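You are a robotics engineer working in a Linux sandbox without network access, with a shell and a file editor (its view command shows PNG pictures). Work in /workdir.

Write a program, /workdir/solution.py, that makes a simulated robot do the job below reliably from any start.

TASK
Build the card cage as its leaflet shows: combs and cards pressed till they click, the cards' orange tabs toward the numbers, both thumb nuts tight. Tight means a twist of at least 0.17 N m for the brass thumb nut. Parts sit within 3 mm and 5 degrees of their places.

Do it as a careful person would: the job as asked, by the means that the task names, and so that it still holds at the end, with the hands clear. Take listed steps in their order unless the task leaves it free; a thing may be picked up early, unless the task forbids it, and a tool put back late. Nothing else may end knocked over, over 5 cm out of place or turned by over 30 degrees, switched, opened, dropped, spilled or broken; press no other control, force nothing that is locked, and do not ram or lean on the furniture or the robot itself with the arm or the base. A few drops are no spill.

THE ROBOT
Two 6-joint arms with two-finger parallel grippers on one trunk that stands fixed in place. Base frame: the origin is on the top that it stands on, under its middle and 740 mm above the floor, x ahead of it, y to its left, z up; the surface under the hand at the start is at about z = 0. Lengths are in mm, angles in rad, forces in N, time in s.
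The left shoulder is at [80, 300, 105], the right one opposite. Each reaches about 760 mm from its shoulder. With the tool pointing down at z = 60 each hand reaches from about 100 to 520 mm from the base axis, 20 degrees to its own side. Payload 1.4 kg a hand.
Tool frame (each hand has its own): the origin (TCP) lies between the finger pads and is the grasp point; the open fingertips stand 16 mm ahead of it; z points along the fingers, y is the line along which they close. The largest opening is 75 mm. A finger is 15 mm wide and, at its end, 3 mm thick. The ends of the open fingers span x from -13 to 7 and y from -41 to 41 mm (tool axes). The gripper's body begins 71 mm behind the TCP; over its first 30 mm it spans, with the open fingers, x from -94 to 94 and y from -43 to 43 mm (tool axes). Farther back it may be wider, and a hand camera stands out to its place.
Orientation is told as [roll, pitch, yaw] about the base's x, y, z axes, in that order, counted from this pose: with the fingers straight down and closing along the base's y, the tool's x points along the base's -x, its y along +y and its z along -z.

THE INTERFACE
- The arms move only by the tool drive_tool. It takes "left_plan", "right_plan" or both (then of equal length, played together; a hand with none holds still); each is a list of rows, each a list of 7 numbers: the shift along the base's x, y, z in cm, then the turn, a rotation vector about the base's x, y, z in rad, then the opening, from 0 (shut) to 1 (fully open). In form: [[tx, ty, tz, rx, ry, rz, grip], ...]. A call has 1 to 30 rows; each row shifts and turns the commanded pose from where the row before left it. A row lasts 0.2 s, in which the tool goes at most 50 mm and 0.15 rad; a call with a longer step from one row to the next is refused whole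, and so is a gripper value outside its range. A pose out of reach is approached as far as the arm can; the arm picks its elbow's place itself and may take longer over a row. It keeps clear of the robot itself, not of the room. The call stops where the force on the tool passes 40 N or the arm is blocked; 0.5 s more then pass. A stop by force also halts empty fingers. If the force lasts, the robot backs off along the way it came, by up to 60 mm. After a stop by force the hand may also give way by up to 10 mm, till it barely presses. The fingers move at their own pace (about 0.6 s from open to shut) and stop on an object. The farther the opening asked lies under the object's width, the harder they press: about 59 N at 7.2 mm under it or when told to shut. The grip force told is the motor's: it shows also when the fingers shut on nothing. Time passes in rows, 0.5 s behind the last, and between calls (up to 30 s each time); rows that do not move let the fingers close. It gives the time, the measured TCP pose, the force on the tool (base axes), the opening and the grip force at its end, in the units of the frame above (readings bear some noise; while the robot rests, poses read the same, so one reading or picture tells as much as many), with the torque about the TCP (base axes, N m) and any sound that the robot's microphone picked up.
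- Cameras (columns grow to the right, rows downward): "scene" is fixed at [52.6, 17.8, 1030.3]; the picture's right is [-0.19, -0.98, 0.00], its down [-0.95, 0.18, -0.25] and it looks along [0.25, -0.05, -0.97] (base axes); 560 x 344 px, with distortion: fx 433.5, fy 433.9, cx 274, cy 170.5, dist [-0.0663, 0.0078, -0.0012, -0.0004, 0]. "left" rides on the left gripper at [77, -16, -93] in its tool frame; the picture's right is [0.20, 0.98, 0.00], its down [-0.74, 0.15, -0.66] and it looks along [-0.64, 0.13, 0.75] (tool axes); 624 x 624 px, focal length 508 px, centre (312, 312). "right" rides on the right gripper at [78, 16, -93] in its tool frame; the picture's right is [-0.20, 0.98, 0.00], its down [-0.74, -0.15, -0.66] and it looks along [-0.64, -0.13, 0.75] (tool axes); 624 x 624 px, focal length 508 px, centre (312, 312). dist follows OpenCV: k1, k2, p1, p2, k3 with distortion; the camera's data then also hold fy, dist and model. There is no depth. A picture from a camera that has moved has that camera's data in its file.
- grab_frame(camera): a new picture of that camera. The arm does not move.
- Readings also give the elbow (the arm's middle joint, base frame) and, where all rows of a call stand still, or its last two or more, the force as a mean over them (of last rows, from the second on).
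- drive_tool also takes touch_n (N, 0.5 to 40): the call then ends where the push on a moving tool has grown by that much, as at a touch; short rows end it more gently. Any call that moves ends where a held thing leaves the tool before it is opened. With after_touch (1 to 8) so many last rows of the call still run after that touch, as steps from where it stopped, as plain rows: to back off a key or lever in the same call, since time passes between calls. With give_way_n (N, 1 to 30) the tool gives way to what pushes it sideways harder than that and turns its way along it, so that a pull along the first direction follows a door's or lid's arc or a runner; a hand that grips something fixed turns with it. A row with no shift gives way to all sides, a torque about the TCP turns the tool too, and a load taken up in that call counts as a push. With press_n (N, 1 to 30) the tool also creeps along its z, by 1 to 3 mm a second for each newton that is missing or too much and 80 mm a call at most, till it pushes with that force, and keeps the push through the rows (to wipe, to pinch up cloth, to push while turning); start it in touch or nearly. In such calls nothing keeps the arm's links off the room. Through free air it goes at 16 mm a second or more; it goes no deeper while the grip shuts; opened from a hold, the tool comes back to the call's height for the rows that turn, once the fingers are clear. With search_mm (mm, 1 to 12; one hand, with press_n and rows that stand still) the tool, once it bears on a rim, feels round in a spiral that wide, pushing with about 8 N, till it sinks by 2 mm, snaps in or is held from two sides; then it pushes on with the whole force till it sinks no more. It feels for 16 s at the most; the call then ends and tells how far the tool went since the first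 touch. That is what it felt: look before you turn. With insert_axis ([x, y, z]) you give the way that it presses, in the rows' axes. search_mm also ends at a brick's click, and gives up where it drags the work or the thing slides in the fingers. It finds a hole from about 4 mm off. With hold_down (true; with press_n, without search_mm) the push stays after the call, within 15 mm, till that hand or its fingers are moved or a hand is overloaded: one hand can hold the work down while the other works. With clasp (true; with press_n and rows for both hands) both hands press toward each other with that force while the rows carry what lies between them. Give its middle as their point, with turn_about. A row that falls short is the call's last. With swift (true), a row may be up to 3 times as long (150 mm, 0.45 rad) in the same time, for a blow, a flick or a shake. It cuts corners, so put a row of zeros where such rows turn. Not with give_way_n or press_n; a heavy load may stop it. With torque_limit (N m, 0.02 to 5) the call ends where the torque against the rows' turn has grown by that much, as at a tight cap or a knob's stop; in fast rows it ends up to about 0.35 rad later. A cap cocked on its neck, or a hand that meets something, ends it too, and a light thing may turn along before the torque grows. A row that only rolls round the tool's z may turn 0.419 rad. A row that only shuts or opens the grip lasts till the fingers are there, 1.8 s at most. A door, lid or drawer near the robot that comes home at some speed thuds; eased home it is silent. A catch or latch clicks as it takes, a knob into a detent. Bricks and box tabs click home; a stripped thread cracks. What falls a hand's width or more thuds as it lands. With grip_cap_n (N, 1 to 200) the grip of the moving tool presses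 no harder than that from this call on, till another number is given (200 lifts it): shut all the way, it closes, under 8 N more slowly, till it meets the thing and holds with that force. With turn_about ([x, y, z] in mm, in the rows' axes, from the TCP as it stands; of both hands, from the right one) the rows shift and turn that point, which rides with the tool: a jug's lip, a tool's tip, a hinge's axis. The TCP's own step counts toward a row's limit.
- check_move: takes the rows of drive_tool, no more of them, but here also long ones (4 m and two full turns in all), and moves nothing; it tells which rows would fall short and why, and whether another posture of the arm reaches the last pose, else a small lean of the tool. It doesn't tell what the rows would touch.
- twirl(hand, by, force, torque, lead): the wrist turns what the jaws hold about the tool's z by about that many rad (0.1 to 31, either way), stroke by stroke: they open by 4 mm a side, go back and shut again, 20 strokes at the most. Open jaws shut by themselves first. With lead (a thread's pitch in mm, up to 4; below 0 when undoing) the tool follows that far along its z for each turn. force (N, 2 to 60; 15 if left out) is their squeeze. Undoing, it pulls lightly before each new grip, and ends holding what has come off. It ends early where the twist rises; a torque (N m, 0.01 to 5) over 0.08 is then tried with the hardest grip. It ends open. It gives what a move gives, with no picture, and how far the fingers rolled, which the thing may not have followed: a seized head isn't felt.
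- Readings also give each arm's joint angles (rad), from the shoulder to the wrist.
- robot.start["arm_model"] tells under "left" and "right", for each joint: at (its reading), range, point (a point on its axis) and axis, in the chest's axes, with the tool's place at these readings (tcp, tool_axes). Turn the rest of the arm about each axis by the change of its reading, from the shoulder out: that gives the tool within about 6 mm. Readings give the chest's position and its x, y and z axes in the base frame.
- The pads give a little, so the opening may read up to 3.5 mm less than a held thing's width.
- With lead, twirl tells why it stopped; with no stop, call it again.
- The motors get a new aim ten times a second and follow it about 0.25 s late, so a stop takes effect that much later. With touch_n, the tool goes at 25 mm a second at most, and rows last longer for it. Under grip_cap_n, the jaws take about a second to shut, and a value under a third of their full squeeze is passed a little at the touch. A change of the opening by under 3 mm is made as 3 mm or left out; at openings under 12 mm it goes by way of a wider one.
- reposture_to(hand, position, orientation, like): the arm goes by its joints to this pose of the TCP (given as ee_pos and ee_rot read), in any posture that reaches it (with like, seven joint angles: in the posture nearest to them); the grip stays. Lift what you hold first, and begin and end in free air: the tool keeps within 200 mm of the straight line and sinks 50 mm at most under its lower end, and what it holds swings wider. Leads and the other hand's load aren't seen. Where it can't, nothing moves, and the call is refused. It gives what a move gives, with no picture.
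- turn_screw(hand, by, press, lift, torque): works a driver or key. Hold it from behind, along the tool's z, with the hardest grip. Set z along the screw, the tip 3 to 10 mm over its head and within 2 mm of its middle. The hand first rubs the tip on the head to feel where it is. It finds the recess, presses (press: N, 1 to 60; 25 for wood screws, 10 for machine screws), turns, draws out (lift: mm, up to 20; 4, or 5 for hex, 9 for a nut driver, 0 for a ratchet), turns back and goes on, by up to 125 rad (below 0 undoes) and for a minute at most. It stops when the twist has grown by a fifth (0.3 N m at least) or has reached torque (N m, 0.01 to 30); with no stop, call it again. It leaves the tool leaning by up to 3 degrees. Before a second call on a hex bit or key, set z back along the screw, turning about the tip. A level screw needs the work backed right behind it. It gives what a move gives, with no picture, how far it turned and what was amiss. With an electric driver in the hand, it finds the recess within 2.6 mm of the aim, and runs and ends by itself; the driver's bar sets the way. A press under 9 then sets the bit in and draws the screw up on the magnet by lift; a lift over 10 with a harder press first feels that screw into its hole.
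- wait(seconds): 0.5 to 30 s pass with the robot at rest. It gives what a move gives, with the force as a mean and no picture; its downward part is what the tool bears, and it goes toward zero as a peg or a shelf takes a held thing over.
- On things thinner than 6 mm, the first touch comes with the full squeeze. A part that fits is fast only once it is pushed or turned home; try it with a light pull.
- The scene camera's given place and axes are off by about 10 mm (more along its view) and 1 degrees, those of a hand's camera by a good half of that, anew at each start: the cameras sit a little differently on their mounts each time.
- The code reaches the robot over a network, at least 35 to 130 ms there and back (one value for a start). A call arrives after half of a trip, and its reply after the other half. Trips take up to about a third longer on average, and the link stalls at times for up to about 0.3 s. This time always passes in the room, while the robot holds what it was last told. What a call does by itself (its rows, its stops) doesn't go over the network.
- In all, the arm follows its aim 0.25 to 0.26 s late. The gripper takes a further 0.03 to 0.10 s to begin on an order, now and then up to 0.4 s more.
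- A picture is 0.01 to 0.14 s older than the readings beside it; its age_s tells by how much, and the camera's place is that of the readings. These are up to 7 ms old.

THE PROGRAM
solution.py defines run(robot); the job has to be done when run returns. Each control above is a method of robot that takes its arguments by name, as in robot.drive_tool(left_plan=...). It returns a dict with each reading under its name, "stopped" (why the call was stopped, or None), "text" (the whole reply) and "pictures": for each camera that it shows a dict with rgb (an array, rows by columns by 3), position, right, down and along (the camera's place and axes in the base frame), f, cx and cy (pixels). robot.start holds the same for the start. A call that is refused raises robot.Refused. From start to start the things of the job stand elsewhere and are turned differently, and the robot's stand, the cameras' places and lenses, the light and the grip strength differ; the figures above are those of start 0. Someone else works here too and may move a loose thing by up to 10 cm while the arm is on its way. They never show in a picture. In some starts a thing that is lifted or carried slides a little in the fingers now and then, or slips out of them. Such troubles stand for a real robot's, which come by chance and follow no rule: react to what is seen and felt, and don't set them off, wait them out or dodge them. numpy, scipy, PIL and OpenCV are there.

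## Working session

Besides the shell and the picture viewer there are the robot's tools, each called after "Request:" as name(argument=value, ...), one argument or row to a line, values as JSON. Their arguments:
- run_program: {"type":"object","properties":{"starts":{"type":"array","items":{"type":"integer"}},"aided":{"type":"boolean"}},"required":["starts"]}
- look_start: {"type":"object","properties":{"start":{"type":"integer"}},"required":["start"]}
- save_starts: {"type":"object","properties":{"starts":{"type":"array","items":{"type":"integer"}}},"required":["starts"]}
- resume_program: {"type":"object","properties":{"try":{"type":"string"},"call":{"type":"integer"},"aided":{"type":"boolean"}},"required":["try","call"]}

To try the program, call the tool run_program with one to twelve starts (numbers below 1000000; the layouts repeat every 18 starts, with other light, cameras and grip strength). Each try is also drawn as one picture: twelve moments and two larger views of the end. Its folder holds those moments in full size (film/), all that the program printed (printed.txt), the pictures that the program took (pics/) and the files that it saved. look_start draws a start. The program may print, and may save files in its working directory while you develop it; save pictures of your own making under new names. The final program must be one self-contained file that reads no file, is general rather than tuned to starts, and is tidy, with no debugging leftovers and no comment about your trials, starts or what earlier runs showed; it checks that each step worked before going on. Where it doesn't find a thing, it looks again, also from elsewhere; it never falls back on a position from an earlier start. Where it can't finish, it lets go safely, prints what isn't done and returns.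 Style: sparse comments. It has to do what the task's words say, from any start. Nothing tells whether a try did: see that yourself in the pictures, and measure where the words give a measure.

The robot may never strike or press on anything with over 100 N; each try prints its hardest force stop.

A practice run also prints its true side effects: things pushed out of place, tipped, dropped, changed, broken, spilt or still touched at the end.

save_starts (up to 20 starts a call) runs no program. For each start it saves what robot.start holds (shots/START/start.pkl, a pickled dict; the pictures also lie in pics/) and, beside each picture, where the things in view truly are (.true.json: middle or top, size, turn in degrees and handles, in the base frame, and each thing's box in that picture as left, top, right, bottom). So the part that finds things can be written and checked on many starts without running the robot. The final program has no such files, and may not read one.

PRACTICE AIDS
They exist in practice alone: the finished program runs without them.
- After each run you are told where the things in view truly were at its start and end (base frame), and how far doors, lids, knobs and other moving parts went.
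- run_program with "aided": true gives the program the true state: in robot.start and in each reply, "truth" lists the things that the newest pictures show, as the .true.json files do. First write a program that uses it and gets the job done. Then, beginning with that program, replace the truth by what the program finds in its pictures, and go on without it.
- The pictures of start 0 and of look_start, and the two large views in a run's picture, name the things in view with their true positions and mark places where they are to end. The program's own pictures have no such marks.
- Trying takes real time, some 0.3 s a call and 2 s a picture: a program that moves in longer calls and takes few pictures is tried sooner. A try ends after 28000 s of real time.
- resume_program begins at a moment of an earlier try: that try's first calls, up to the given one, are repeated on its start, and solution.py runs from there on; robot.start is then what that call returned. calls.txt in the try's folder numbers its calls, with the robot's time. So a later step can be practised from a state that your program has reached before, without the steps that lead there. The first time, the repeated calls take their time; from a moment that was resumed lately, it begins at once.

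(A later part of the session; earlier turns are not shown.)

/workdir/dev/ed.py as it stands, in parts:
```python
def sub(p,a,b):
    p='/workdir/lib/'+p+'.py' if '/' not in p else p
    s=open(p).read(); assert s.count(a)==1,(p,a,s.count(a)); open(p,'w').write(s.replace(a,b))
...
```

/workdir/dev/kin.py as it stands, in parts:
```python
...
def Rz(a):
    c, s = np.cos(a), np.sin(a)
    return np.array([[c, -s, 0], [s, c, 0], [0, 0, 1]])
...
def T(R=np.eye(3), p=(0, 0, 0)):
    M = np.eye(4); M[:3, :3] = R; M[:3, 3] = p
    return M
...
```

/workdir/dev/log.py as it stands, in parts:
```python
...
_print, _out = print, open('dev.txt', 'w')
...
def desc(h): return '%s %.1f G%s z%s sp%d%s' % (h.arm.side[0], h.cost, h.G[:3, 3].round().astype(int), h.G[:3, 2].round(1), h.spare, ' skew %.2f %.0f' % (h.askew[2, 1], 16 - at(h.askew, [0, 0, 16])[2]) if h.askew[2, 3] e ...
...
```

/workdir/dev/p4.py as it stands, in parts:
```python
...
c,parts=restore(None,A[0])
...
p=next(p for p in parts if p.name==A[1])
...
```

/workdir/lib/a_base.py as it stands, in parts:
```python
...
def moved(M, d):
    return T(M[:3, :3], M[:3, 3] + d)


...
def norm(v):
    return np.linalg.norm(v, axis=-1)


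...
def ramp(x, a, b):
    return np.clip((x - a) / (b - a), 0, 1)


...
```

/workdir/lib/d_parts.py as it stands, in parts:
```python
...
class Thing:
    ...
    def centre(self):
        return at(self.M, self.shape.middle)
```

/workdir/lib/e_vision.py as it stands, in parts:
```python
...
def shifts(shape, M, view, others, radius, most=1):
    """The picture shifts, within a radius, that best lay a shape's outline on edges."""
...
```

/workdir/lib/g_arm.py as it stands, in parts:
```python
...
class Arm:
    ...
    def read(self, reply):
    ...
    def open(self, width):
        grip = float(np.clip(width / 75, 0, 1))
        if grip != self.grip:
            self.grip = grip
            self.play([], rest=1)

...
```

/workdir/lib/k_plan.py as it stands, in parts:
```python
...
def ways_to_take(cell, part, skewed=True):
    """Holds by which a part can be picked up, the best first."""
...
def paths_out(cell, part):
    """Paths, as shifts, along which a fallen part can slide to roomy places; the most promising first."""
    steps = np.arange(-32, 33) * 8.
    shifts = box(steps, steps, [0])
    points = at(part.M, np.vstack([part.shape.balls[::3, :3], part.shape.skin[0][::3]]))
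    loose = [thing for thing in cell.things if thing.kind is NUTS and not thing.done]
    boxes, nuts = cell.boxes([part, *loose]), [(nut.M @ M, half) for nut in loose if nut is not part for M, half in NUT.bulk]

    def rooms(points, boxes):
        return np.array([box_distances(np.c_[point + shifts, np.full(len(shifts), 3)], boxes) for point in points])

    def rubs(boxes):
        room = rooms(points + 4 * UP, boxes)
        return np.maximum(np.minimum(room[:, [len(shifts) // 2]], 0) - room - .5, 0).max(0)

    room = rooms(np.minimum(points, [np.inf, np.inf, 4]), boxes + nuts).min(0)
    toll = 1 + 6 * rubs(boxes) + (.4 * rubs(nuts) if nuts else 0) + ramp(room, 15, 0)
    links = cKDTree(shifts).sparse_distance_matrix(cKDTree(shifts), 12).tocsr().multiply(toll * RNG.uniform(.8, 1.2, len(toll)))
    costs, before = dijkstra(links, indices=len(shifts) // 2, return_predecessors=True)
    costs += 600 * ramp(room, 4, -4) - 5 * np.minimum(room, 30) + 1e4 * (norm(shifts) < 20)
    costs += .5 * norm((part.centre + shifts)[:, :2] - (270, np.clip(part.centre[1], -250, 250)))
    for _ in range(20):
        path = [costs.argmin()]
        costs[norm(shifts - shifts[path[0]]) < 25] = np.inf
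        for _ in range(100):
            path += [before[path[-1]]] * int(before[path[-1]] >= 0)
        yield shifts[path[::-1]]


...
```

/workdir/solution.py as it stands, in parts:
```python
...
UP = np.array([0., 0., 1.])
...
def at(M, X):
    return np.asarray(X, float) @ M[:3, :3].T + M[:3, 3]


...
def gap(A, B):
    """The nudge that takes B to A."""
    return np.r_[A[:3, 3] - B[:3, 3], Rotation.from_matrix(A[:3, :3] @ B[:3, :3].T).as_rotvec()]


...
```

```bash
cd /workdir; cat lib/m_job.py; cat dev/log.py dev/drop.py dev/x8.py dev/p4.py dev/dog.py
```

```text
# ---------------------------------------------------------------- the job

FORCES = (10, 16, 22, 26, 30, 34, 37, 40, 46)
TIGHT, LEAD = .3, .8


def offset(part, goal):
    """How far a part is beside a goal, and how far above it."""
    d = at(inv(goal) @ part.M, part.kind.points) - part.kind.points
    return norm(d[:, :2]).max(), d[:, 2].mean()


def caught(part, goal):
    """Whether a part stands in its seat, if not yet all the way down; counts it as the likeness nearest to it."""
    part.M = min((part.M @ like for like in part.kind.likes), key=lambda M: norm(gap(M, goal)[3:]))
    beside, above = offset(part, goal)
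    return beside < 3 and above < part.kind.caught and part.M[:3, 2] @ goal[:3, 2] > np.cos(.1)


def second_eye(cell, arm, part, goal, tools):
    """Sets the other arm's camera to watch a part and its seat from the side; gives the arms that see them."""
    corners, mine = box(*zip(part.shape.low, part.shape.high)), arm.camera(arm.q)[:3, 2]
    points = np.vstack([at(part.M, corners), at(goal, corners[1::2]), at(cell.cage.M, box((-48, 48), (-108, 108), [36]))])
    aimed = cell.aim(arm.other, points, 200, lambda C, q: 2 * abs(C[:3, 2] @ mine), ignore=[part],
                     passing=[arm.solve(tool) for tool in tools])
    return [arm.other, arm] if aimed else [arm]


def follow(cell, eyes):
    if not locate(cell, *eyes):
        raise Trouble('the %s is not to be seen in the hand' % cell.part.name)


def line_up(cell, eyes, goal, within):
    arm = eyes[-1]
    for k in range(7):
        beside, above = offset(arm.held, goal)
        if beside < within * (1 + k / 8) and abs(above) < 2.2:
            return
        arm.glide(goal @ arm.G, 4, **({'touch_n': 10} if above > 5 else {}))
        arm.settle(goal @ arm.G, .6, at(inv(arm.G), arm.held.kind.points), 3)
        follow(cell, eyes)
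    raise Trouble('the %s does not line up' % arm.held.name)


def enter(cell, eyes, goal):
    """Lowers a held part into its seat, centring it again where it meets a rim; tells whether it got in."""
    arm, part, misses = eyes[-1], cell.part, 0
    for _ in range(8):
        height = max(-3, offset(part, goal)[1] - 32)
        arm.glide(moved(goal, height * UP) @ arm.G, 2.5, touch_n=8)
        follow(cell, eyes)
        beside, above = offset(part, goal)
        if above > part.kind.caught or beside > part.kind.play:
            misses += 1
            if misses == 3:
                return False
            arm.settle(moved(goal, (above - .3) * UP) @ arm.G, .5, at(inv(arm.G), part.kind.points), 3)
        elif above < 7.5:
            break
    return offset(part, goal)[1] < part.kind.caught


def press(cell, arm):
    """Pushes a held part down ever harder, till it clicks."""
    part = arm.held
    for force in FORCES:
        if part.clicked or force > 20 and lean(arm.tool) > .55:
            break
        if arm.push(force, at(part.M, np.mean(part.kind.points, 0)))['stopped']:
            break


def release(cell, eyes, goal):
    """Lets go of the part in work and looks where it stays."""
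    arm, part = eyes[-1], cell.part
    relax(arm)
    let_go(arm, arm.hold.spare)
    part.M = moved(goal, max(0, offset(part, goal)[1]) * (not part.clicked) * UP)
    for doubt in (spread(1.5, .015), spread(4, .08)):
        cell.focus(part, doubt)
        if watch(cell, *eyes) or part.clicked:
            return
    lose(cell, part)


def press_anew(cell, part, goal):
    """Grips a part that stands in its seat from straight above, and presses it home."""
    hold = min(ways_to_take(cell, part), key=lambda hold: hold.cost + 3 * lean(part.M @ hold.G), default=None)
    if hold:
        seize(cell, part, hold)
        press(cell, hold.arm)
        release(cell, [hold.arm], goal)


def insert(cell, arm, goal):
    """Carries a held part to its seat, puts it in, lets go and checks it."""
    part, kind = arm.held, arm.held.kind
    hover = moved(goal, (kind.stages[0][0] + 10) * UP)
    arm.other.park()
    arm.other.open(75)
    arm.move(arm.solve(hover @ arm.G))
    eyes = second_eye(cell, arm, part, goal, [goal @ arm.G, back(goal @ arm.G, APPROACH)])
    cell.focus(part, SLID)
    follow(cell, eyes)
    if not ease(arm, [goal @ arm.G, hover @ arm.G], 0) or room_for(arm, part, [arm.solve(moved(goal, 2 * UP) @ arm.G)], arm.width) < .5:
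        raise Trouble('the %s has slid in the fingers' % part.name)
    for attempt in range(4):
        aim = moved(goal, RNG.normal(0, .3 * attempt, 3) * (1, 1, 0))
        for height, within in kind.stages[-1 if attempt else 0:]:
            line_up(cell, eyes, moved(aim, height * UP), within)
        if enter(cell, eyes, aim):
            break
        arm.glide(moved(arm.tool, 5 * UP), 3)
    else:
        raise Trouble('the %s does not go in' % part.name)
    if kind.clicks:
        press(cell, arm)
    else:
        relax(arm, 7)
    release(cell, eyes, goal)


def stroke(arm, nut, holds, hard):
    """Grips a nut and turns it: briskly under a light grip, or slowly to the full twist. Tells if the twist ended it."""
    G = holds[0].G
    arm.settle(nut.M @ G, 1)
    arm.shut(200 if hard else 12)
    if not gripping(arm, holds[0]):
        raise Trouble('the fingers missed the nut')
    start, span = arm.tool @ inv(G), (len(holds) - 1) * 2 * PI / 48
    angles = np.linspace(0, min(span, .6), 30) if hard else np.linspace(0, span, len(holds))
    qs = [arm.solve(moved(start, -(LEAD * a / 2 / PI + .5) * UP) @ T(Rz(-a)) @ G) for a in angles]
    ended = arm.play(qs, torque_limit=TIGHT if hard else .12)['stopped'] or hard and arm.torque @ UP > TIGHT
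    arm.open(holds[0].width + 10)
    return bool(ended)


def tighten(cell, nut, goal):
    """Runs a nut down its stud till it is snug, and then tightens it till it twice withstands the full twist."""
    nut.M = moved(goal, offset(nut, goal)[1] * UP)
    holds = turning_holds(cell, nut)
    arm, ended = holds[0].arm, 0
    arm.hold = holds[0]
    arm.other.park()
    arm.open(holds[0].width + 12)
    arm.move(arm.solve(back(nut.M @ holds[0].G, APPROACH)))
    cell.observe(arm)
    arm.glide(back(nut.M @ holds[0].G, 18))
    for k in range(30 + 600 // len(holds)):
        if k % 3 == 0 or ended == 1:
            cell.focus(nut, spread([.5, .5, 1.5], .005))
            watch(cell, arm)
            nut.M = moved(goal, max(0, offset(nut, goal)[1]) * UP)
        ended = ended + 1 if stroke(arm, nut, holds, ended > 0) else 0
        if ended == 3:
            break
        behind = [hold for hold in holds if gap(arm.tool, nut.M @ hold.G)[5] < .05]
        arm.play([arm.solve(nut.M @ hold.G) for hold in holds[len(behind) - 1::-1]])
    withdraw(arm, APPROACH)
    if ended < 3 or offset(nut, goal)[1] > 2.5:
        raise Trouble('the nut does not get tight')


def choose(cell, spares, goals):
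    """The one of some like parts that had best go in first."""
    def cost(order):
        places, total = [part.M for part in order], 0
        for part, goal in zip(order, goals):
            way = plan(cell, part, first_holds(cell, part), goal)
            total, part.M = total + (way.cost if way else 20), goal
        for part, M in zip(order, places):
            part.M = M
        return total

    known = [part for part in spares if part in cell.things]
    return min(itertools.permutations(known), key=cost)[0] if len(known) > 1 else (known or spares)[0]


def rescue_nuts(cell):
    """Moves nuts into the open that the growing cage would shut in."""
    for nut in [thing for thing in cell.things if thing.kind is NUTS]:
        if nut.hemmed is None:
            nut.hemmed = hemmed_in(cell, nut)
        if nut.hemmed > 3 and any(hold.cost < nut.hemmed - 1 for hold in first_holds(cell, nut)):
            set_down(cell, nut, free_places(cell, nut))


def persist(cell, action, attempts=7):
    for left in range(attempts)[::-1]:
        try:
            return action()
        except (Trouble, cell.robot.Refused) as trouble:
            recover(cell)
            if not left:
                raise Trouble(trouble) from None
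            print('trying again:', trouble)


def fit(cell, part, goal):
    """Gets a part into its seat, from wherever it is."""
    lost = part not in cell.things
    if lost:
        seek(cell, part)
    if not (lost and caught(part, goal)):
        insert(cell, fetch(cell, part, goal), goal)
    if part.kind.clicks and not part.clicked and caught(part, goal):
        press_anew(cell, part, goal)
    if not caught(part, goal) or offset(part, goal)[1] > part.kind.seated or part.kind.clicks and not part.clicked:
        raise Trouble('the %s is not home' % part.name)


def build(cell, parts):
    for k, (name, shape, kind, seat) in list(enumerate(STEPS))[sum(part.done for part in parts):]:
        if kind in (COMBS, CARD_KIND):
            with contextlib.suppress(Trouble):
                persist(cell, lambda: rescue_nuts(cell), 3)
        goals = [cell.cage.M @ step[3] for step in STEPS[k:] if step[0] == name]
        part = choose(cell, [part for part in parts if part.name == name and not part.done], goals)
        persist(cell, lambda: fit(cell, part, goals[0]))
        if kind is NUTS:
            persist(cell, lambda: tighten(cell, part, goals[0]), 3)
        part.M, part.done, cell.part = goals[0], True, None
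        if kind is COMBS:
            cell.things.remove(part)
            cell.cage.shape = cell.cage.shape.joined(shape, seat)
        checkpoint(cell, parts, k)


def run(robot):
    cell, parts = Cell(robot), []
    try:
        parts = explore(cell)
        checkpoint(cell, parts, -1)
        build(cell, parts)
    except (Trouble, robot.Refused) as trouble:
        print('Stopped: %s. Not done: %s.' % (trouble, ', '.join(
            step[0] for step in STEPS[sum(part.done for part in parts):])))
    for arm in cell.arms:
        with contextlib.suppress(Trouble, robot.Refused):
            if arm.held:
                set_down(cell, arm.held, [arm.held.home] + free_places(cell, arm.held))
        with contextlib.suppress(Trouble, robot.Refused):
            arm.park()


DEBUG = False
import os, pickle, time, traceback, glob, sys
LOG = []
T0 = time.time()
_call, _look = Arm.call, Arm.look
_print, _out = print, open('dev.txt', 'w')
def say(*a, **k): _print(*a, **k, file=_out, flush=True)
def print(*a, **k): say('PRINT', *a, **k); _print(*a, **k)
def call(self, control, **kw):
    r = _call(self, control, **kw)
    c = self.cell
    c.truth = r.get('truth') or getattr(c, 'truth', None)
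    c.n = getattr(c, 'n', 0) + 1
    c.t = r['time']
    extra = [l for l in r['text'].split('\n') if l and 'joints allow' not in l and not l.startswith(('left_', 'right_', 'time', 'chest', 'stops so far'))]
    if extra or r['stopped']: say('   [%d] %s %s' % (c.n, self.side, control), [e[:150] for e in extra] or r['stopped'], self.force)
    return r
def look(self):
    got = {}
    robot = self.cell.robot
    class R:
        def __getattr__(s, k): return getattr(robot, k)
        def grab_frame(s, **kw):
            got['r'] = robot.grab_frame(**kw); return got['r']
    self.cell.robot = R()
    snap_log()
    before = self.reading
    try: v = _look(self)
    finally: self.cell.robot = robot
    if os.environ.get('X') or DEBUG: say('    look gap', self.side, dd(self.reading, before), [k for k in got['r'] if k not in ('pictures', 'truth')][:30] if len(LOG) < 1 else '')
    c = self.cell
    c.n = getattr(c, 'n', 0) + 1
    c.truth = got['r'].get('truth') or getattr(c, 'truth', None)
    if got['r'].get('heard'): say('   heard in look', got['r']['heard'])
    pic = dict(v.picture); pic['rgb'] = None
    LOG.append(dict(side=self.side, pic=pic, view=v, cell=c, n=c.n, q=self.q.copy(), width=self.width, truth=got['r'].get('truth'), held=self.held and self.held.name))
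    v.index = len(LOG) - 1
    return v
def name_of(shape):
    for k, s in list(CARD.items()) + list(globals().items()):
        if s is shape and k not in ('shape', 's'): return k
    return 'CAGE'
def snap_log():
    if LOG and 'view' in LOG[-1]:
        e = LOG[-1]; v, c = e.pop('view'), e.pop('cell')
        e.update(C=v.C, white=np.array(v.white), covers=[(name_of(s), M) for s, M in v.covers], things=[(name_of(t.shape), t.M.copy(), t is c.part) for t in c.things], combs=(len(c.cage.shape.bulk) - len(CAGE.bulk)) if c.cage else 0)
_play = Arm.play
def play(self, *a, **k):
    snap_log(); return _play(self, *a, **k)
Arm.call, Arm.look, Arm.play = call, look, play
def save_log():
    snap_log(); pickle.dump(LOG, open('log.pkl', 'wb')); say('real time %.0f cpu %.0f' % (time.time() - T0, time.process_time()))
np.set_printoptions(precision=2, suppress=True, linewidth=200)
def dd(A, B): return gap(A, B) * [1, 1, 1, 57.3, 57.3, 57.3]
WORD = {'red card': 'power', 'black card': 'processor', 'green card': 'memory', 'blue card': 'video', 'yellow card': 'sound', 'white card': 'port', 'nut': 'brass'}
def tru(cell, *words):
    for t in getattr(cell, 'truth', None) or []:
        if any(WORD.get(w, w) in t['name'] for w in words) and (not cell.part or norm(cell.part.centre - t['centre']) < 150): say('      truth', t['name'], t['centre'], t['yaw'], t['tilt'])
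_sight = Cell.sight
def sight(self, view, thing, *a, **k):
    M = thing.M; fit = _sight(self, view, thing, *a, **k)
    if thing is not self.cage or not self.part:
        g = getattr(self, 'goal', None); near = g is not None and thing is self.part and norm(g[:2, 3] - thing.M[:2, 3]) < 25
        say('  pic %d [%d] %s %s' % (view.index, self.n, view.arm.side, thing.name), fit and '%d/%d %s' % (fit.found, fit.count, dd(fit.M, M).round(1)),
            'cage' if getattr(view, 'anchor', None) is not None else '', 'err %s' % dd(thing.M, g).round(1) if near else '')
    return fit
Cell.sight = sight
_refine = refine
def refine(shape, M, *a, **k):
    share, N = _refine(shape, M, *a, **k); say('    refine', name_of(shape), at(N, shape.middle).round(), 'tilt %.0f share %.2f' % (np.degrees(np.arccos(N[2, 2])), share)); return share, N
_hunt = hunt
def hunt(cell, part, views, low, high, *a):
    t = time.process_time(); q, M0 = _hunt(cell, part, views, low, high, *a); M = T() if M0 is None else M0
    tr = {tuple(x['centre']): x['tilt'] for e in LOG[-len(views):] for x in e['truth'] or [] if WORD.get(part.name, part.name) in x['name'] and not any(norm(o.centre - x['centre']) < 22 for o in cell.things if o.name == part.name)}
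    say('  HUNT', part.name, 'views', views[0].index, views[-1].index, 'patch', *low.round(), *high.round(), '-> %.2f' % q, at(M, part.shape.middle).round(), 'tilt %.0f' % np.degrees(np.arccos(M[2, 2])), 'truth', tr, 'cpu %.0f' % (time.process_time() - t))
    return q, M0
_wtd = way_to_drag
def way_to_drag(cell, part):
    t = time.process_time(); w = _wtd(cell, part); say('  DRAG', part.name, part.centre.round(), w and (w[0].side, at(w[1][0], FINGERTIP).round(), w[1][0][:3, 2].round(1), [gap(M, w[1][0])[:2].round().astype(int).tolist() for M in w[1][::-4][::-1]]), 'cpu %.0f' % (time.process_time() - t)); return w
_push = Arm.push
def push(self, force, point):
    r = _push(self, force, point); g = getattr(self.cell, 'goal', None)
    say('    push', force, 'F', self.force, 'T', self.torque, self.held and g is not None and dd(self.held.M, g).round(1)); return r
Arm.push = push
def desc(h): return '%s %.1f G%s z%s sp%d%s' % (h.arm.side[0], h.cost, h.G[:3, 3].round().astype(int), h.G[:3, 2].round(1), h.spare, ' skew %.2f %.0f' % (h.askew[2, 1], 16 - at(h.askew, [0, 0, 16])[2]) if h.askew[2, 3] else '')
def traced(name):
    f = globals()[name]
    def g(cell, *a, **k):
        say('>', name, '[%d] t=%.0f real=%.0f' % (getattr(cell, 'n', 0), getattr(cell, 't', 0), time.time() - T0), *[desc(x) if isinstance(x, Hold) else '%s %s' % (x.name, x.M is not None and x.centre.round()) if isinstance(x, Thing) else x.side if isinstance(x, Arm) else '' for x in a])
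        if name in ('fit', 'tighten'): cell.goal = a[1]
        try: r = f(cell, *a, **k)
        except Trouble as e: say('<', name, 'TROUBLE', e); raise
        finally:
            if name in ('take', 'insert', 'hand_over', 'enter', 'set_down', 'tighten', 'reach_for') and cell.part:
                say('<', name, 'widths', [x.width for x in cell.arms], cell.part.centre.round(1)); tru(cell, cell.part.name)
        return r
    globals()[name] = g
for _n in ('fit', 'take', 'hand_over', 'set_down', 'insert', 'enter', 'press', 'seek', 'recover', 'tighten', 'reach_for', 'lose', 'press_anew', 'drag', 'examine'): traced(_n)
_stroke = stroke
def stroke(arm, nut, holds, hard):
    r = _stroke(arm, nut, holds, hard)
    if hard or r: say('  stroke', hard, r, dd(arm.tool, nut.M @ holds[0].G), [t['yaw'] for t in arm.cell.truth or [] if 'brass' in t['name']])
    return r
def named():
    d = {k: v for k, v in globals().items() if isinstance(v, (Shape, Kind, type))}; d.update({'CARD ' + k: v for k, v in CARD.items()}); return d
def checkpoint(cell, parts, k):
    ids = {id(v): n for n, v in named().items()}; ids[id(cell.robot)] = 'robot'
    class P(pickle.Pickler):
        def persistent_id(s, o): return ids.get(id(o))
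    P(open('ck_%s.pkl' % k, 'wb')).dump((cell, parts)); say('CHECKPOINT', k, 'call', cell.n, 'time', cell.t); save_log()
def restore(robot, path):
    d = named(); d['robot'] = robot; run_, name = path.split('/')
    class U(pickle.Unpickler):
        def persistent_load(s, n): return d[n]
    return U(open(glob.glob('/workdir/runs/%s*/ck_%s.pkl' % (run_, name))[0], 'rb')).load()
RESUME = None; Shape.sheen = 0.
_run, _Cell, _explore = run, Cell, explore
def run(robot):
    global explore
    if RESUME:
        c, parts = restore(robot, RESUME)
        def init(cell, robot):
            cell.__dict__.update(c.__dict__)
            for arm in cell.arms: arm.cell = cell
            for thing in cell.things + parts:
                for k, v in vars(Thing('', NUT)).items(): vars(thing).setdefault(k, v)
        Cell.__init__ = init
        def explore(cell): return parts
    try: _run(robot)
    except Exception: say(traceback.format_exc()); _print(traceback.format_exc()[-600:])
    finally: save_log()
# drops each part once on its way (practice only)
DROP = dict(rng=np.random.default_rng(int(time.time() * 1000) % 100000 + os.getpid()), armed=None, odds=1.)
_take, _move = take, Arm.move
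def take(cell, part, hold):
    _take(cell, part, hold)
    if not getattr(part, 'dropped', 0) and DROP['rng'].random() < DROP['odds']: DROP['armed'] = part
    part.dropped = 1
def dropping_play(self, qs, rest=0, free=False, **options):
    part = DROP['armed']
    if not (free and part and self.held is part): return play(self, qs, rest, free, **options)
    DROP['armed'] = None
    k = DROP['rng'].integers(1, len(qs) + 1)
    poses = [self.reading] + [fk(self.side, q) for q in qs[:k + 2]]
    rows = [[*(d[:3] / 10), *d[3:], 0. if i < k - 1 else min(1, (self.width + 14) / 75)] for i, d in enumerate(map(gap, poses[1:], poses))]
    for i in range(0, len(rows), 30): self.call('drive_tool', **{self.side + '_plan': np.array(rows[i:i + 30], float).tolist()})
    part.M = self.pose(qs[k - 1]) @ inv(self.G); M = part.M
    self.glide(moved(self.tool, 25 * UP)) if ease(self, [moved(self.tool, 25 * UP)]) else None
    self.shut(); part.M = M
    say('DROPPED', part.name, 'row', k, 'of', len(qs), part.centre.round())
    raise Trouble('dropped')
Arm.play = dropping_play
def tighten(cell, nut, goal): pass
_persist = persist
def build(cell, parts):
    for k, (name, shape, kind, seat) in list(enumerate(STEPS))[sum(part.done for part in parts):]:
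        if kind in (COMBS, CARD_KIND):
            DROP['odds'], odds = 0, DROP['odds']
            with contextlib.suppress(Trouble): persist(cell, lambda: rescue_nuts(cell), 3)
            DROP['odds'] = odds
            for p in parts: p.dropped = 0
        goals = [cell.cage.M @ step[3] for step in STEPS[k:] if step[0] == name]
        part = choose(cell, [part for part in parts if part.name == name and not part.done], goals)
        try: persist(cell, lambda: fit(cell, part, goals[0]), 5)
        except Trouble as e:
            say('FAILED', name, e); _print('FAILED', name, e); part.done = True
            if kind is COMBS or cell.holder(part): return
            continue
        part.M, part.done, cell.part = goals[0], True, None
        if kind is COMBS:
            cell.things.remove(part)
            cell.cage.shape = cell.cage.shape.joined(shape, seat)
        checkpoint(cell, parts, k)
# retry named parts from a checkpoint
def build(cell, parts):
    for thing in cell.things:
        if thing.name == 'stand' and thing.shape is not PEG: thing.shape = HOLDER
    for name in RETRY:
        k = [s[0] for s in STEPS].index(name)
        part = next(p for p in parts if p.name == name and (p not in cell.things or norm(gap(p.M, cell.cage.M @ STEPS[k][3])[:3]) > 5))
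        goal = cell.cage.M @ STEPS[k][3]
        try: persist(cell, lambda: fit(cell, part, goal), 4)
        except Trouble as e: say('FAILED', name, e); _print('FAILED', name, e); continue
        part.M, cell.part = goal, None
"p4.py RUN/ck name: offline holds and drag for a part in a checkpoint"
import sys
A=sys.argv[1:]
import os; os.chdir('/workdir/tmp')
exec(open('/workdir/dev/dv.py').read()); exec(open('/workdir/dev/log.py').read()); say=_print
c,parts=restore(None,A[0])
for t in c.things+parts:
    for k,v in vars(Thing('',NUT)).items(): vars(t).setdefault(k,v)
    if t.name=='stand' and t.shape is not PEG: t.shape=HOLDER
for a in c.arms: a.q=PARK[a.side].copy()
p=next(p for p in parts if p.name==A[1])
if p not in c.things: c.add(p)
if len(A)>2: p.M=moved(p.M,np.array([float(A[2]),float(A[3]),0])-p.centre*[1,1,0])
t=time.time(); W=ways_to_take(c,p); _print(p.centre.round(),[desc(w) for w in W[:3]],'%.1fs'%(time.time()-t))
_print([x[-1][:2].astype(int).tolist() for x in paths_out(c,p)])
way_to_drag(c,p)


import os as _os, threading as _threading
_dog = _threading.Timer(LIMIT, _os._exit, [3]); _dog.daemon = True; _dog.start()
```

```bash
cd /workdir; cat dev/dv.py | head -40; cat dev/ed.py
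cat > dev/p5.py <<'E'
exec(open('/workdir/dev/p4.py').read().split("_print([x[-1]")[0])
M=p.M
_print(M.round(2))
for t in c.things:
    if t.name not in('trunk','bench'): _print(t.name,t.centre.round(), end='; ')
_print()
for path in paths_out(c,p):
    flat=min((rest @ like for rest in p.kind.lies for like in p.kind.likes), key=lambda N: -N[2, :3] @ M[2, :3])
    flat = T(Rz(gap(M, flat)[5])) @ flat
    p.M=M
    p.M = moved(flat, (p.centre + path[-1] - at(flat, p.shape.middle)) * (1, 1, 0))
    W=ways_to_take(c,p,False)
    _print(path[-1], p.centre.round(), [desc(w) for w in W[:1]])
    p.M=M
E
python3 dev/p5.py 037_start1/3 "red card"; python3 dev/p5.py 037_start0/4 "red card"
```

```text
import pickle,sys,time,glob,os,json
def load(upto='z'):
    src=''.join(open(f).read() for f in sorted(glob.glob('/workdir/lib/*.py')) if os.path.basename(f)[0]<=upto)
    return src
def bind(shape):
    out=[]
    for P,t in zip(shape.P,shape.tangent):
        found=None
        for k,(V,_) in enumerate(shape.solids):
            d=V-P; al=d@t; on=np.nonzero(np.linalg.norm(d-al[:,None]*t,axis=1)<1e-4)[0]
            lo=[j for j in on if al[j]<0]; hi=[j for j in on if al[j]>0]
            if lo and hi: found=(k,lo[0],hi[0],-al[lo[0]]/(al[hi[0]]-al[lo[0]])); break
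        out.append(found)
    return out
def refine(make,g,free,items,rounds=3,reach=(6,3),step=3.):
    "make(g)->(solids,marks); items: list of [M,M0,cov,views,others]"
    g=np.array(g,float)
    for it in range(rounds):
        sh=Shape(*make(g),step=step); bd=bind(sh); key={tuple(p):k for k,p in enumerate(sh.P)}
        def pts(g):
            S,K=make(g); return np.array([K[n][:3] if n<len(K) else S[b[0]][0][b[1]]*(1-b[3])+S[b[0]][0][b[2]]*b[3] for n,b in enumerate(bd)])
        dP=[(pts(g+np.eye(len(g))[j]*.01)-sh.P)/.01 for j in free]
        H=np.eye(len(free))*1e-1; b=np.zeros(len(free)); allr=[]; sh_=[]
        for item in items:
            f=Fit(sh,item[1],item[2],item[3],item[4],reach=reach,start=item[0]); item[0]=M=f.M; item[5:]=[f]; sh_.append(f.share)
            Js=[];rs=[]
            for view in item[3]:
                if id(view) not in f.trace: continue
                V,N,r,w,P=f.trace[id(view)]; idx=[key[tuple(p)] for p in P]; X=at(M,P)
                G=np.stack([((view.project(X+.1*e)-view.project(X))*N).sum(1)*10 for e in np.eye(3)],1)
                J=np.hstack([G,np.cross(X-M[:3,3],G),np.stack([(d[idx]@M[:3,:3].T*G).sum(1) for d in dP],1)])
                Js.append(J*np.sqrt(w)[:,None]); rs.append(r*np.sqrt(w)); allr+=list(r[w>.5])
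            if not Js: continue
            J=np.vstack(Js); r=np.concatenate(rs); A=J.T@J; c=J.T@r
            W=np.linalg.inv(item[2])*2.4; K=np.linalg.inv(A[:6,:6]+W); c[:6]-=W@gap(M,item[1])
            H+=A[6:,6:]-A[6:,:6]@K@A[:6,6:]; b+=c[6:]-A[6:,:6]@K@c[:6]
        g[free]+=np.linalg.solve(H,b); print(it,g,len(allr),np.std(allr).round(3),np.mean(sh_).round(2))
    print('sd',np.sqrt(np.diag(np.linalg.inv(H)))*.5)
    return g
def draw(view,fits,flip=True,scale=2):
def sub(p,a,b):
    p='/workdir/lib/'+p+'.py' if '/' not in p else p
    s=open(p).read(); assert s.count(a)==1,(p,a,s.count(a)); open(p,'w').write(s.replace(a,b))
def swap(p,name,new):
    "replace a top-level function, or a method given as Class.name"
    import re
    p='/workdir/lib/'+p+'.py'; s=open(p).read(); ind='    ' if '.' in name else ''; start=s.index('class '+name.split('.')[0]) if ind else 0
    m=re.compile(r'^'+ind+r'def '+name.split('.')[-1]+r'\(.*?(?=\n+(?:'+ind+r'\S|\S)|\n*\Z)',re.S|re.M).search(s,start); assert m,name
    open(p,'w').write(s[:m.start()]+new.strip('\n')+s[m.end():])
[ 419. -386.    2.] [] 0.1s
[[   1.      0.      0.09  416.47]
 [   0.09    0.02   -1.   -354.79]
 [  -0.      1.      0.02    1.98]
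 [   0.      0.      0.      1.  ]]
cage [422. -59.  49.]; leaflet [ 622. -166.  132.]; tray [403. 369.  11.]; bar [191. -46.   9.]; stand [ 421. -340.   11.]; green card [422. 221.  36.]; stand [422. 222.  12.]; green card [ 421. -252.   36.]; stand [ 421. -251.   12.]; yellow card [422. 176.  37.]; stand [422. 177.  13.]; blue card [293. 140.  37.]; stand [293. 142.  13.]; pillar [ 306. -276.   38.]; stand [ 306. -276.    8.]; pillar [ 307. -219.   38.]; stand [ 307. -219.    8.]; nut [ 207. -341.    5.]; nut [ 297. -335.    5.]; stand [423. 131.  12.]; white card [ 421. -297.   36.]; stand [ 420. -297.   12.]; rest [ 218. -135.    4.]; rest [220.  37.   5.]; red card [ 419. -386.    2.]; black card [422.  -4.  49.]; 
[24.  0.  0.] [ 443. -386.    3.] []
[-88.   0.   0.] [ 331. -386.    3.] []
[-24.   0.   0.] [ 395. -386.    3.] []
[-120.    0.    0.] [ 299. -386.    3.] []
[56.  0.  0.] [ 475. -386.    3.] []
[-56.   0.   0.] [ 363. -386.    3.] []
[-152.    0.    0.] [ 267. -386.    3.] []
[-208.  128.    0.] [ 211. -258.    3.] []
[-232.  120.    0.] [ 187. -266.    3.] []
[-200.  152.    0.] [ 219. -234.    3.] []
[-240.  144.    0.] [ 179. -242.    3.] []
[-184.  112.    0.] [ 235. -274.    3.] []
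[-184.    0.    0.] [ 235. -386.    3.] []
[-224.   96.    0.] [ 195. -290.    3.] []
[-176.  160.    0.] [ 243. -226.    3.] []
[-256.  112.    0.] [ 163. -274.    3.] []
[-224.  168.    0.] [ 195. -218.    3.] []
[-96.  24.   0.] [ 323. -362.    3.] ['r 3.1 G[33 17 35] z[ 0. -1.  0.] sp8']
[-216.    0.    0.] [ 203. -386.    3.] []
[-120.   32.    0.] [ 299. -354.    3.] ['r 1.6 G[-35  18  35] z[-0.1 -1.   0. ] sp8']
[ 355. -339.   25.] [] 0.8s
[[   0.82   -0.54    0.18  348.94]
 [  -0.16    0.1     0.98 -369.6 ]
 [  -0.54   -0.84   -0.     24.14]
 [   0.      0.      0.      1.  ]]
cage [ 430. -109.   49.]; leaflet [ 595. -100.  132.]; tray [408. 319.   9.]; bar [ 228. -104.   14.]; stand [ 431. -391.   11.]; stand [427. 171.  11.]; green card [ 431. -302.   35.]; stand [ 431. -301.   11.]; yellow card [428. 126.  36.]; stand [427. 127.  12.]; blue card [298.  90.  36.]; stand [298.  91.  12.]; pillar [ 316. -327.   37.]; stand [ 315. -327.    8.]; pillar [ 317. -270.   38.]; stand [ 317. -270.    8.]; nut [147. -63.   5.]; nut [ 253. -365.    5.]; stand [429.  81.  11.]; white card [ 431. -347.   37.]; stand [ 431. -345.   12.]; red card [ 355. -339.   25.]; green card [430. -82.  49.]; 
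[-32. -72.   0.] [ 323. -411.    3.] ['r 1.6 G[-39 -18  35] z[0.1 1.  0. ] sp8']
[-16. -48.   0.] [ 339. -387.    3.] []
[-56. -88.   0.] [ 299. -427.    3.] []
[ -8. -88.   0.] [ 347. -427.    3.] []
[-48. -48.   0.] [ 307. -387.    3.] []
[-88. -88.   0.] [ 267. -427.    3.] []
[-184.  -64.    0.] [ 171. -403.    3.] []
[-120.  -88.    0.] [ 235. -427.    3.] []
[-112.   40.    0.] [ 243. -299.    3.] []
[-144.  -80.    0.] [ 211. -419.    3.] []
[-184.  -32.    0.] [ 171. -371.    3.] ['r 1.5 G[ 35 -18  35] z[-0.1  1.   0. ] sp14']
[-136.   48.    0.] [ 219. -291.    3.] []
[-168.   40.    0.] [ 187. -299.    3.] []
[-184.    0.    0.] [ 171. -339.    3.] []
[-168.  -88.    0.] [ 187. -427.    3.] []
[-200.  -88.    0.] [ 155. -427.    3.] []
[-184.   64.    0.] [ 171. -275.    3.] []
[-192.   24.    0.] [ 163. -315.    3.] []
[-160.    8.    0.] [ 195. -331.    3.] ['r 4.1 G[ 35 -18  35] z[-0.1  1.   0. ] sp14']
[-208.  -56.    0.] [ 147. -395.    3.] []
```

```bash
cd /workdir; python3 - <<'E'
exec(open('/workdir/dev/ed.py').read())
sub('k_plan',"""    costs += .5 * norm((part.centre + shifts)[:, :2] - (270, np.clip(part.centre[1], -250, 250)))
    for _ in range(20):
        path = [costs.argmin()]
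        costs[norm(shifts - shifts[path[0]]) < 25] = np.inf
""","""    costs += 600 * ramp(rooms([part.centre * (1, 1, 0) + 130 * UP], boxes)[0], 70, 30)
    reach = norm(np.abs(part.centre + shifts)[:, :2] - (80, 300))
    costs += 5 * np.maximum(np.abs(reach - 310) - 90, 0)
    for _ in range(50):
        path = [costs.argmin()]
        costs[norm(shifts - shifts[path[0]]) < 20] = np.inf
""")
E
python3 dev/p5.py 037_start1/3 "red card" | head -24|tail -18; python3 dev/p5.py 037_start0/4 "red card" | head -24|tail -18;  python3 dev/p4.py 037_start1/3 "red card" | tail -1;  python3 dev/p4.py 037_start0/4 "red card" | tail -1; python3 dev/p4.py 037_start0/4 "black card" | tail -1
```

```text
[24.  0.  0.] [ 443. -386.    3.] []
[48.  0.  0.] [ 467. -386.    3.] []
[-88.   0.   0.] [ 331. -386.    3.] []
[-24.   0.   0.] [ 395. -386.    3.] []
[-112.    0.    0.] [ 307. -386.    3.] []
[-48.   0.   0.] [ 371. -386.    3.] []
[-136.    0.    0.] [ 283. -386.    3.] []
[-88.  32.   0.] [ 331. -354.    3.] ['r 1.9 G[ 7 18 32] z[ 0.3 -0.9  0. ] sp8']
[-120.   32.    0.] [ 299. -354.    3.] ['r 1.6 G[-35  18  35] z[-0.1 -1.   0. ] sp8']
[-104.   48.    0.] [ 315. -338.    3.] ['r 1.6 G[-39  18  35] z[ 0.1 -1.   0. ] sp8']
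[-184.  160.    0.] [ 235. -226.    3.] []
[-200.  144.    0.] [ 219. -242.    3.] []
[-184.  112.    0.] [ 235. -274.    3.] []
[-208.  120.    0.] [ 211. -266.    3.] []
[-88.  64.   0.] [ 331. -322.    3.] ['r 1.7 G[10 18 32] z[ 0.1 -1.   0. ] sp8']
[-224.  136.    0.] [ 195. -250.    3.] []
[-128.   56.    0.] [ 291. -330.    3.] []
[-208.  168.    0.] [ 211. -218.    3.] ['r 2.8 G[31 18 35] z[ 0.1 -1.   0. ] sp8']
[-32. -64.   0.] [ 323. -403.    3.] ['r 1.7 G[-42 -18  35] z[0.3 0.9 0. ] sp11']
[-16. -48.   0.] [ 339. -387.    3.] []
[-48. -48.   0.] [ 307. -387.    3.] []
[-16. -80.   0.] [ 339. -419.    3.] ['r 4.4 G[-42 -18  35] z[0.3 0.9 0. ] sp8']
[-48. -80.   0.] [ 307. -419.    3.] ['r 3.7 G[-42 -18  35] z[0.3 0.9 0. ] sp8']
[-56. 144.   0.] [ 299. -195.    3.] ['r 1.4 G[-39 -18  35] z[0.1 1.  0. ] sp14']
[-72. -88.   0.] [ 283. -427.    3.] []
[-104.  -80.    0.] [ 251. -419.    3.] []
[-56. 168.   0.] [ 299. -171.    3.] ['r 1.3 G[ 31 -18  35] z[0.1 1.  0. ] sp14']
[  0. -24.   0.] [ 355. -363.    3.] ['r 1.6 G[ -6 -18  32] z[0.1 1.  0. ] sp8']
[-48. 192.   0.] [ 307. -147.    3.] ['r 1.3 G[ -4 -17  32] z[0. 1. 0.] sp11']
[-40. 128.   0.] [ 315. -211.    3.] ['r 1.7 G[-42 -18  35] z[0.3 0.9 0. ] sp14']
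[-56. 216.   0.] [ 299. -123.    3.] ['r 1.4 G[-37 -17  35] z[0. 1. 0.] sp14']
[-104.   32.    0.] [ 251. -307.    3.] []
[-56. 240.   0.] [299. -99.   3.] ['r 1.4 G[ -4 -17  32] z[0. 1. 0.] sp11']
[-72. 128.   0.] [ 283. -211.    3.] ['r 1.7 G[-25 -18  32] z[0.3 0.9 0. ] sp11']
[-104.   56.    0.] [ 251. -283.    3.] ['r 2.3 G[ 10 -18  32] z[0.1 1.  0. ] sp11']
[-128.  -80.    0.] [ 227. -419.    3.] []
  DRAG red card [ 419. -386.    2.] ('right', array([ 417., -384.,    6.]), array([ 0. , -0.3, -1. ]), [[-16, 0], [-48, 0], [-80, 0], [-88, 32]]) cpu 2
  DRAG red card [ 355. -339.   25.] ('right', array([ 349., -326.,   36.]), array([ 0.,  0., -1.]), [[0, 0], [0, -32], [-32, -64]]) cpu 2
  DRAG black card [426.  50.  21.] ('left', array([426.,  61.,  28.]), array([ 0.,  0., -1.]), [[-24, 0], [-56, 0], [-88, -8], [-120, -24]]) cpu 2
```

```bash
cd /workdir; grep CHECKPOINT runs/037_start0/dev.txt runs/037_start1/dev.txt; cat > dev/r.py <<'E'
_run2 = run
def run(robot):
    global RESUME, RETRY
    RESUME, RETRY = min(CASES.items(), key=lambda c: abs(c[0] - robot.start['time']))[1]
    _run2(robot)
E
ls runs | tail -5
```

```text
runs/037_start0/dev.txt:CHECKPOINT -1 call 92 time 191.2
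runs/037_start0/dev.txt:CHECKPOINT 0 call 246 time 442.9
runs/037_start0/dev.txt:CHECKPOINT 1 call 340 time 592.1
runs/037_start0/dev.txt:CHECKPOINT 4 call 768 time 1416.8
runs/037_start0/dev.txt:CHECKPOINT 5 call 871 time 1576.3
runs/037_start1/dev.txt:CHECKPOINT -1 call 94 time 208.4
runs/037_start1/dev.txt:CHECKPOINT 0 call 194 time 408.8
runs/037_start1/dev.txt:CHECKPOINT 1 call 334 time 646.1
runs/037_start1/dev.txt:CHECKPOINT 3 call 473 time 854.7
runs/037_start1/dev.txt:CHECKPOINT 4 call 560 time 997.3
runs/037_start1/dev.txt:CHECKPOINT 5 call 663 time 1137.0
runs/037_start1/dev.txt:CHECKPOINT 6 call 813 time 1367.3
035_start2
036_start2
037_start0
037_start1
038_start1
```

```bash
cd /workdir; echo "CASES={854.7:('037_start1/3',['red card']), 1416.8:('037_start0/4',['red card','black card'])}" > dev/c.py; LIMIT=1200 ./mk dev/log.py dev/x8.py dev/r.py dev/c.py
```

```text
(no output)
```

Request:
resume_program(
  try="037_start1",
  call=473,
  aided=true,
)

```text
start 1: the program ran to its end; ended at 1101 s after 131 calls; force stops 0; side effects: none; picture: runs/039_start1/film.png
truly, at the start (base frame, mm): spacer pillar middle [303.0, -220.0, 38.0], turned -90.0 degrees; spacer pillar middle [303.0, -275.0, 38.0], turned -90.0 degrees; locking bar middle [188.0, -48.0, 8.0], turned -90.0 degrees; guide comb middle [322.0, -83.0, 6.0], turned 81.0 degrees; guide comb middle [241.0, -15.0, 18.0], turned -92.0 degrees; power card middle [418.0, -341.0, 37.0], turned -90.0 degrees; memory card middle [418.0, 219.0, 37.0], turned -90.0 degrees; memory card middle [418.0, -251.0, 37.0], turned -90.0 degrees; sound card middle [418.0, 174.0, 37.0], turned -90.0 degrees; port card middle [418.0, -296.0, 37.0], turned -90.0 degrees; brass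 thumb nut middle [294.0, -333.0, 7.0], turned 126.0 degrees; brass thumb nut middle [204.0, -340.0, 7.0], turned 138.0 degrees; scrap tray middle [398.0, 365.0, 11.0], turned -90.0 degrees; steel thumb nut middle [374.0, 524.0, 76.0], turned -90.0 degrees; leaflet middle [619.0, -167.0, 133.0], turned -91.0 degrees; cooling fan middle [374.0, 580.0, 62.0], turned -90.0 degrees
truly, at the end (base frame, mm): spacer pillar middle [303.0, -220.0, 38.0], turned -90.0 degrees; spacer pillar middle [303.0, -275.0, 38.0], turned -90.0 degrees; locking bar middle [187.0, -48.0, 4.0], turned -90.0 degrees; guide comb middle [377.0, -60.0, 30.0], turned 90.0 degrees; guide comb middle [459.0, -60.0, 30.0], turned -90.0 degrees; power card middle [418.0, 23.0, 49.0], turned -90.0 degrees; processor card middle [418.0, -5.0, 49.0], turned -90.0 degrees; memory card middle [418.0, -251.0, 37.0], turned -90.0 degrees; video card middle [288.0, 139.0, 37.0], turned -90.0 degrees; sound card middle [418.0, 174.0, 37.0], turned -90.0 degrees; port card middle [418.0, -296.0, 37.0], turned -90.0 degrees; brass thumb nut middle [289.0, -306.0, 7.0], turned 107.0 degrees; brass thumb nut middle [204.0, -340.0, 7.0], turned 138.0 degrees; scrap tray middle [398.0, 365.0, 11.0], turned -90.0 degrees; steel thumb nut middle [374.0, 524.0, 76.0], turned -90.0 degrees; cooling fan middle [374.0, 580.0, 62.0], turned -90.0 degrees
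```

```bash
cd /workdir; ls runs | tail -3; cut -c1-220 runs/039_start1/dev.txt | grep -v "refine\|push" | head -70
```

```text
037_start1
038_start1
039_start1
CHECKPOINT -1 call 473 time 854.7
real time 0 cpu 1
> fit [473] t=855 real=0 red card [ 419. -386.    2.] 
> drag [473] t=855 real=0 red card [ 419. -386.    2.]
  DRAG red card [ 419. -386.    2.] ('right', array([ 407., -387.,    6.]), array([ 0. , -0.3, -1. ]), [[-8, 0], [-40, 0], [-72, 0], [-88, 32]]) cpu 2
  pic 0 [477] right cage None  
   [483] right drive_tool ["stopped in row 10 (right hand): the force on the tool changed by as much as was asked; the commanded pose now lies on the row's line, as far along as "] [ 0.8 -0.2  3.1]
> seek [495] t=895 real=28 red card [ 323. -353.    2.]
  pic 1 [499] right cage None  
  pic 2 [501] right cage None  
  pic 3 [503] right cage None  
  HUNT red card views 1 3 patch 199.0 -424.0 447.0 -229.0 -> 0.85 [ 322. -353.    2.] tilt 90 truth {(319.0, -353.0, 3.0): 90} cpu 3
  pic 4 [505] right cage None  
  pic 5 [507] right cage None  
  pic 6 [509] right cage 33/33 [-2.1 -0.3 -1.5 -0.1  0.1  0.1]  
  HUNT red card views 1 6 patch 228.0 -424.0 416.0 -259.0 -> 0.86 [ 322. -353.    3.] tilt 90 truth {(319.0, -353.0, 3.0): 90} cpu 5
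> seek [509] t=922 real=55 nut [ 297. -335.    5.]
  pic 7 [512] right cage None  
  pic 8 [514] right cage 199/217 [ 0.3 -2.1 -1.8 -0.2  0.1 -0.1]  
  pic 9 [516] right cage None  
  HUNT nut views 7 9 patch 208.0 -424.0 386.0 -246.0 -> 0.64 [ 294. -313.    7.] tilt 142 truth {(291.0, -312.0, 7.0): 0} cpu 3
  pic 10 [518] right cage None  
  pic 11 [520] right cage 101/108 [-2.7 -0.6 -2.8 -0.2  0.2  0.1]  
  pic 12 [522] right cage None  
  HUNT nut views 7 12 patch 235.0 -372.0 352.0 -254.0 -> 0.83 [ 295. -312.    3.] tilt 5 truth {(291.0, -312.0, 7.0): 0} cpu 4
> take [522] t=962 real=88 red card [ 322. -353.    3.] r 1.9 G[ 7 18 32] z[ 0.3 -0.9  0. ] sp8
> reach_for [522] t=962 real=88 red card [ 322. -353.    3.] r 1.9 G[ 7 18 32] z[ 0.3 -0.9  0. ] sp8
  pic 13 [525] right red card 135/150 [-0.6 -0.4 -1.3 -0.5  0.2 -0.3]  
  pic 14 [527] right red card 126/166 [ 0.3  1.  -0.4  0.  -0.2  0.2]  
   [533] right drive_tool ["stopped in row 6 (right hand): the force on the tool changed by as much as was asked; the commanded pose now lies on the row's line, as far along as t"] [-1.3 -0.3  1.9]
< reach_for widths [75.0, 62.2] [ 322.  -352.6    2. ]
      truth power card [319.0, -351.0, 3.0] 90.0 90
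  pic 15 [539] right red card 125/160 [ 1.5 -0.1 -0.7 -0.2 -0.1  1. ]  
< take widths [75.0, 62.0] [ 312.5 -351.    35.3]
      truth power card [309.0, -351.0, 37.0] 179.0 90
> hand_over [539] t=989 real=105 red card [ 312. -351.   35.]  l 0.0 G[48  0 33] z[-1.   0.  -0.2] sp20
  pic 16 [541] right red card 86/143 [-0.2  0.1  0.   0.1  0.1 -0. ]  
> reach_for [541] t=1000 real=121 red card [185.  43. 193.] l 0.0 G[48  0 33] z[-1.   0.  -0.2] sp20
  pic 17 [544] left red card 57/66 [ 0.5 -1.5  2.4 -1.6 -0.5  0. ]  
  pic 18 [549] left red card 63/78 [ 0.9 -1.1  0.8 -0.7 -0.4 -0.1]  
< reach_for widths [0.6, 62.2] [186.1  42.6 194. ]
      truth power card [180.0, 41.0, 192.0] 108.0 71
  pic 19 [557] left red card 60/71 [-0.  -0.3  0.7 -0.4  0.1  0.1]  
< hand_over widths [0.6, 75.0] [186.8  42.  195.6]
      truth power card [180.0, 41.0, 192.0] 108.0 71
> hand_over [557] t=1026 real=145 red card [187.  42. 196.]  r 0.6 G[-7  0 62] z[ 0.3  0.  -0.9] sp20
  pic 20 [560] left red card 64/71 [ 0.  -0.4 -0.  -0.1 -0.1 -0. ] cage 
> reach_for [560] t=1035 real=154 red card [328.  88. 229.] r 0.6 G[-7  0 62] z[ 0.3  0.  -0.9] sp20
  pic 21 [563] right red card None  
  pic 22 [566] right red card None  
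< reach_for widths [0.6, 0.7] [327.6  88.7 228.3]
      truth power card [322.0, 88.0, 229.0] -26.0 70
  pic 23 [574] right red card 57/108 [-0.3  2.4  1.9  0.4 -0.9  1.1]  
< hand_over widths [21.6, 0.6] [328.   91.1 231.9]
      truth power card [322.0, 88.0, 229.0] -25.0 70
> insert [574] t=1058 real=179 right 
  pic 24 [578] left red card 164/166 [-2.1  0.2  1.1  0.1  1.4 -0.4] cage err [-2.5  1.3 39.2  0.5  1.   0.1]
  pic 25 [579] right red card 96/133 [-0.1 -0.3 -0.5  0.  -0.   0. ] cage err [-2.4  0.8 38.4  0.6  1.   0.2]
  pic 26 [584] left red card 159/161 [ 0.1  0.2 -0.2 -0.  -0.1  0.1] cage err [ 0.1 -0.8 27.7 -0.1 -0.2 -0.1]
  pic 27 [585] right red card 105/135 [-0.1 -0.1 -0.1  0.   0.1 -0. ] cage err [ 0.2 -1.5 26.9 -0.2 -0.2 -0.1]
  pic 28 [590] left red card 137/138 [-0.4  0.6  0.1  0.1  0.1  0.1] cage err [-0.4  0.6 11.3  0.1 -0.1 -0.1]
  pic 29 [591] right red card 78/112 [-0.1 -0.   0.   0.   0.1 -0. ] cage err [-0.4  0.5 11.3  0.1  0.  -0. ]
> enter [591] t=1080 real=206  
   [592] right drive_tool ["stopped in row 6 (right hand): the force on the tool changed by as much as was asked; the commanded pose now lies on the row's line, as far along as t"] [-1.8 -1.4  0.4]
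  pic 30 [593] left red card 105/107 [ 0.3  0.  -0.1  0.1  0.  -0.1] cage err [ 0.2  0.8  3.9  0.2 -0.   0. ]
  pic 31 [594] right red card 68/84 [-0.1 -0.1  0.1  0.   0.1  0. ] cage err [0.3 0.3 3.6 0.2 0.1 0. ]
< enter widths [74.9, 0.6] [422.5  24.6  52.6]
      truth power card [418.0, 23.0, 54.0] -90.0 0
> press [594] t=1082 real=210 right
   [596] right drive_tool ['heard: snap'] [-0.4  0.6  9.9]
```

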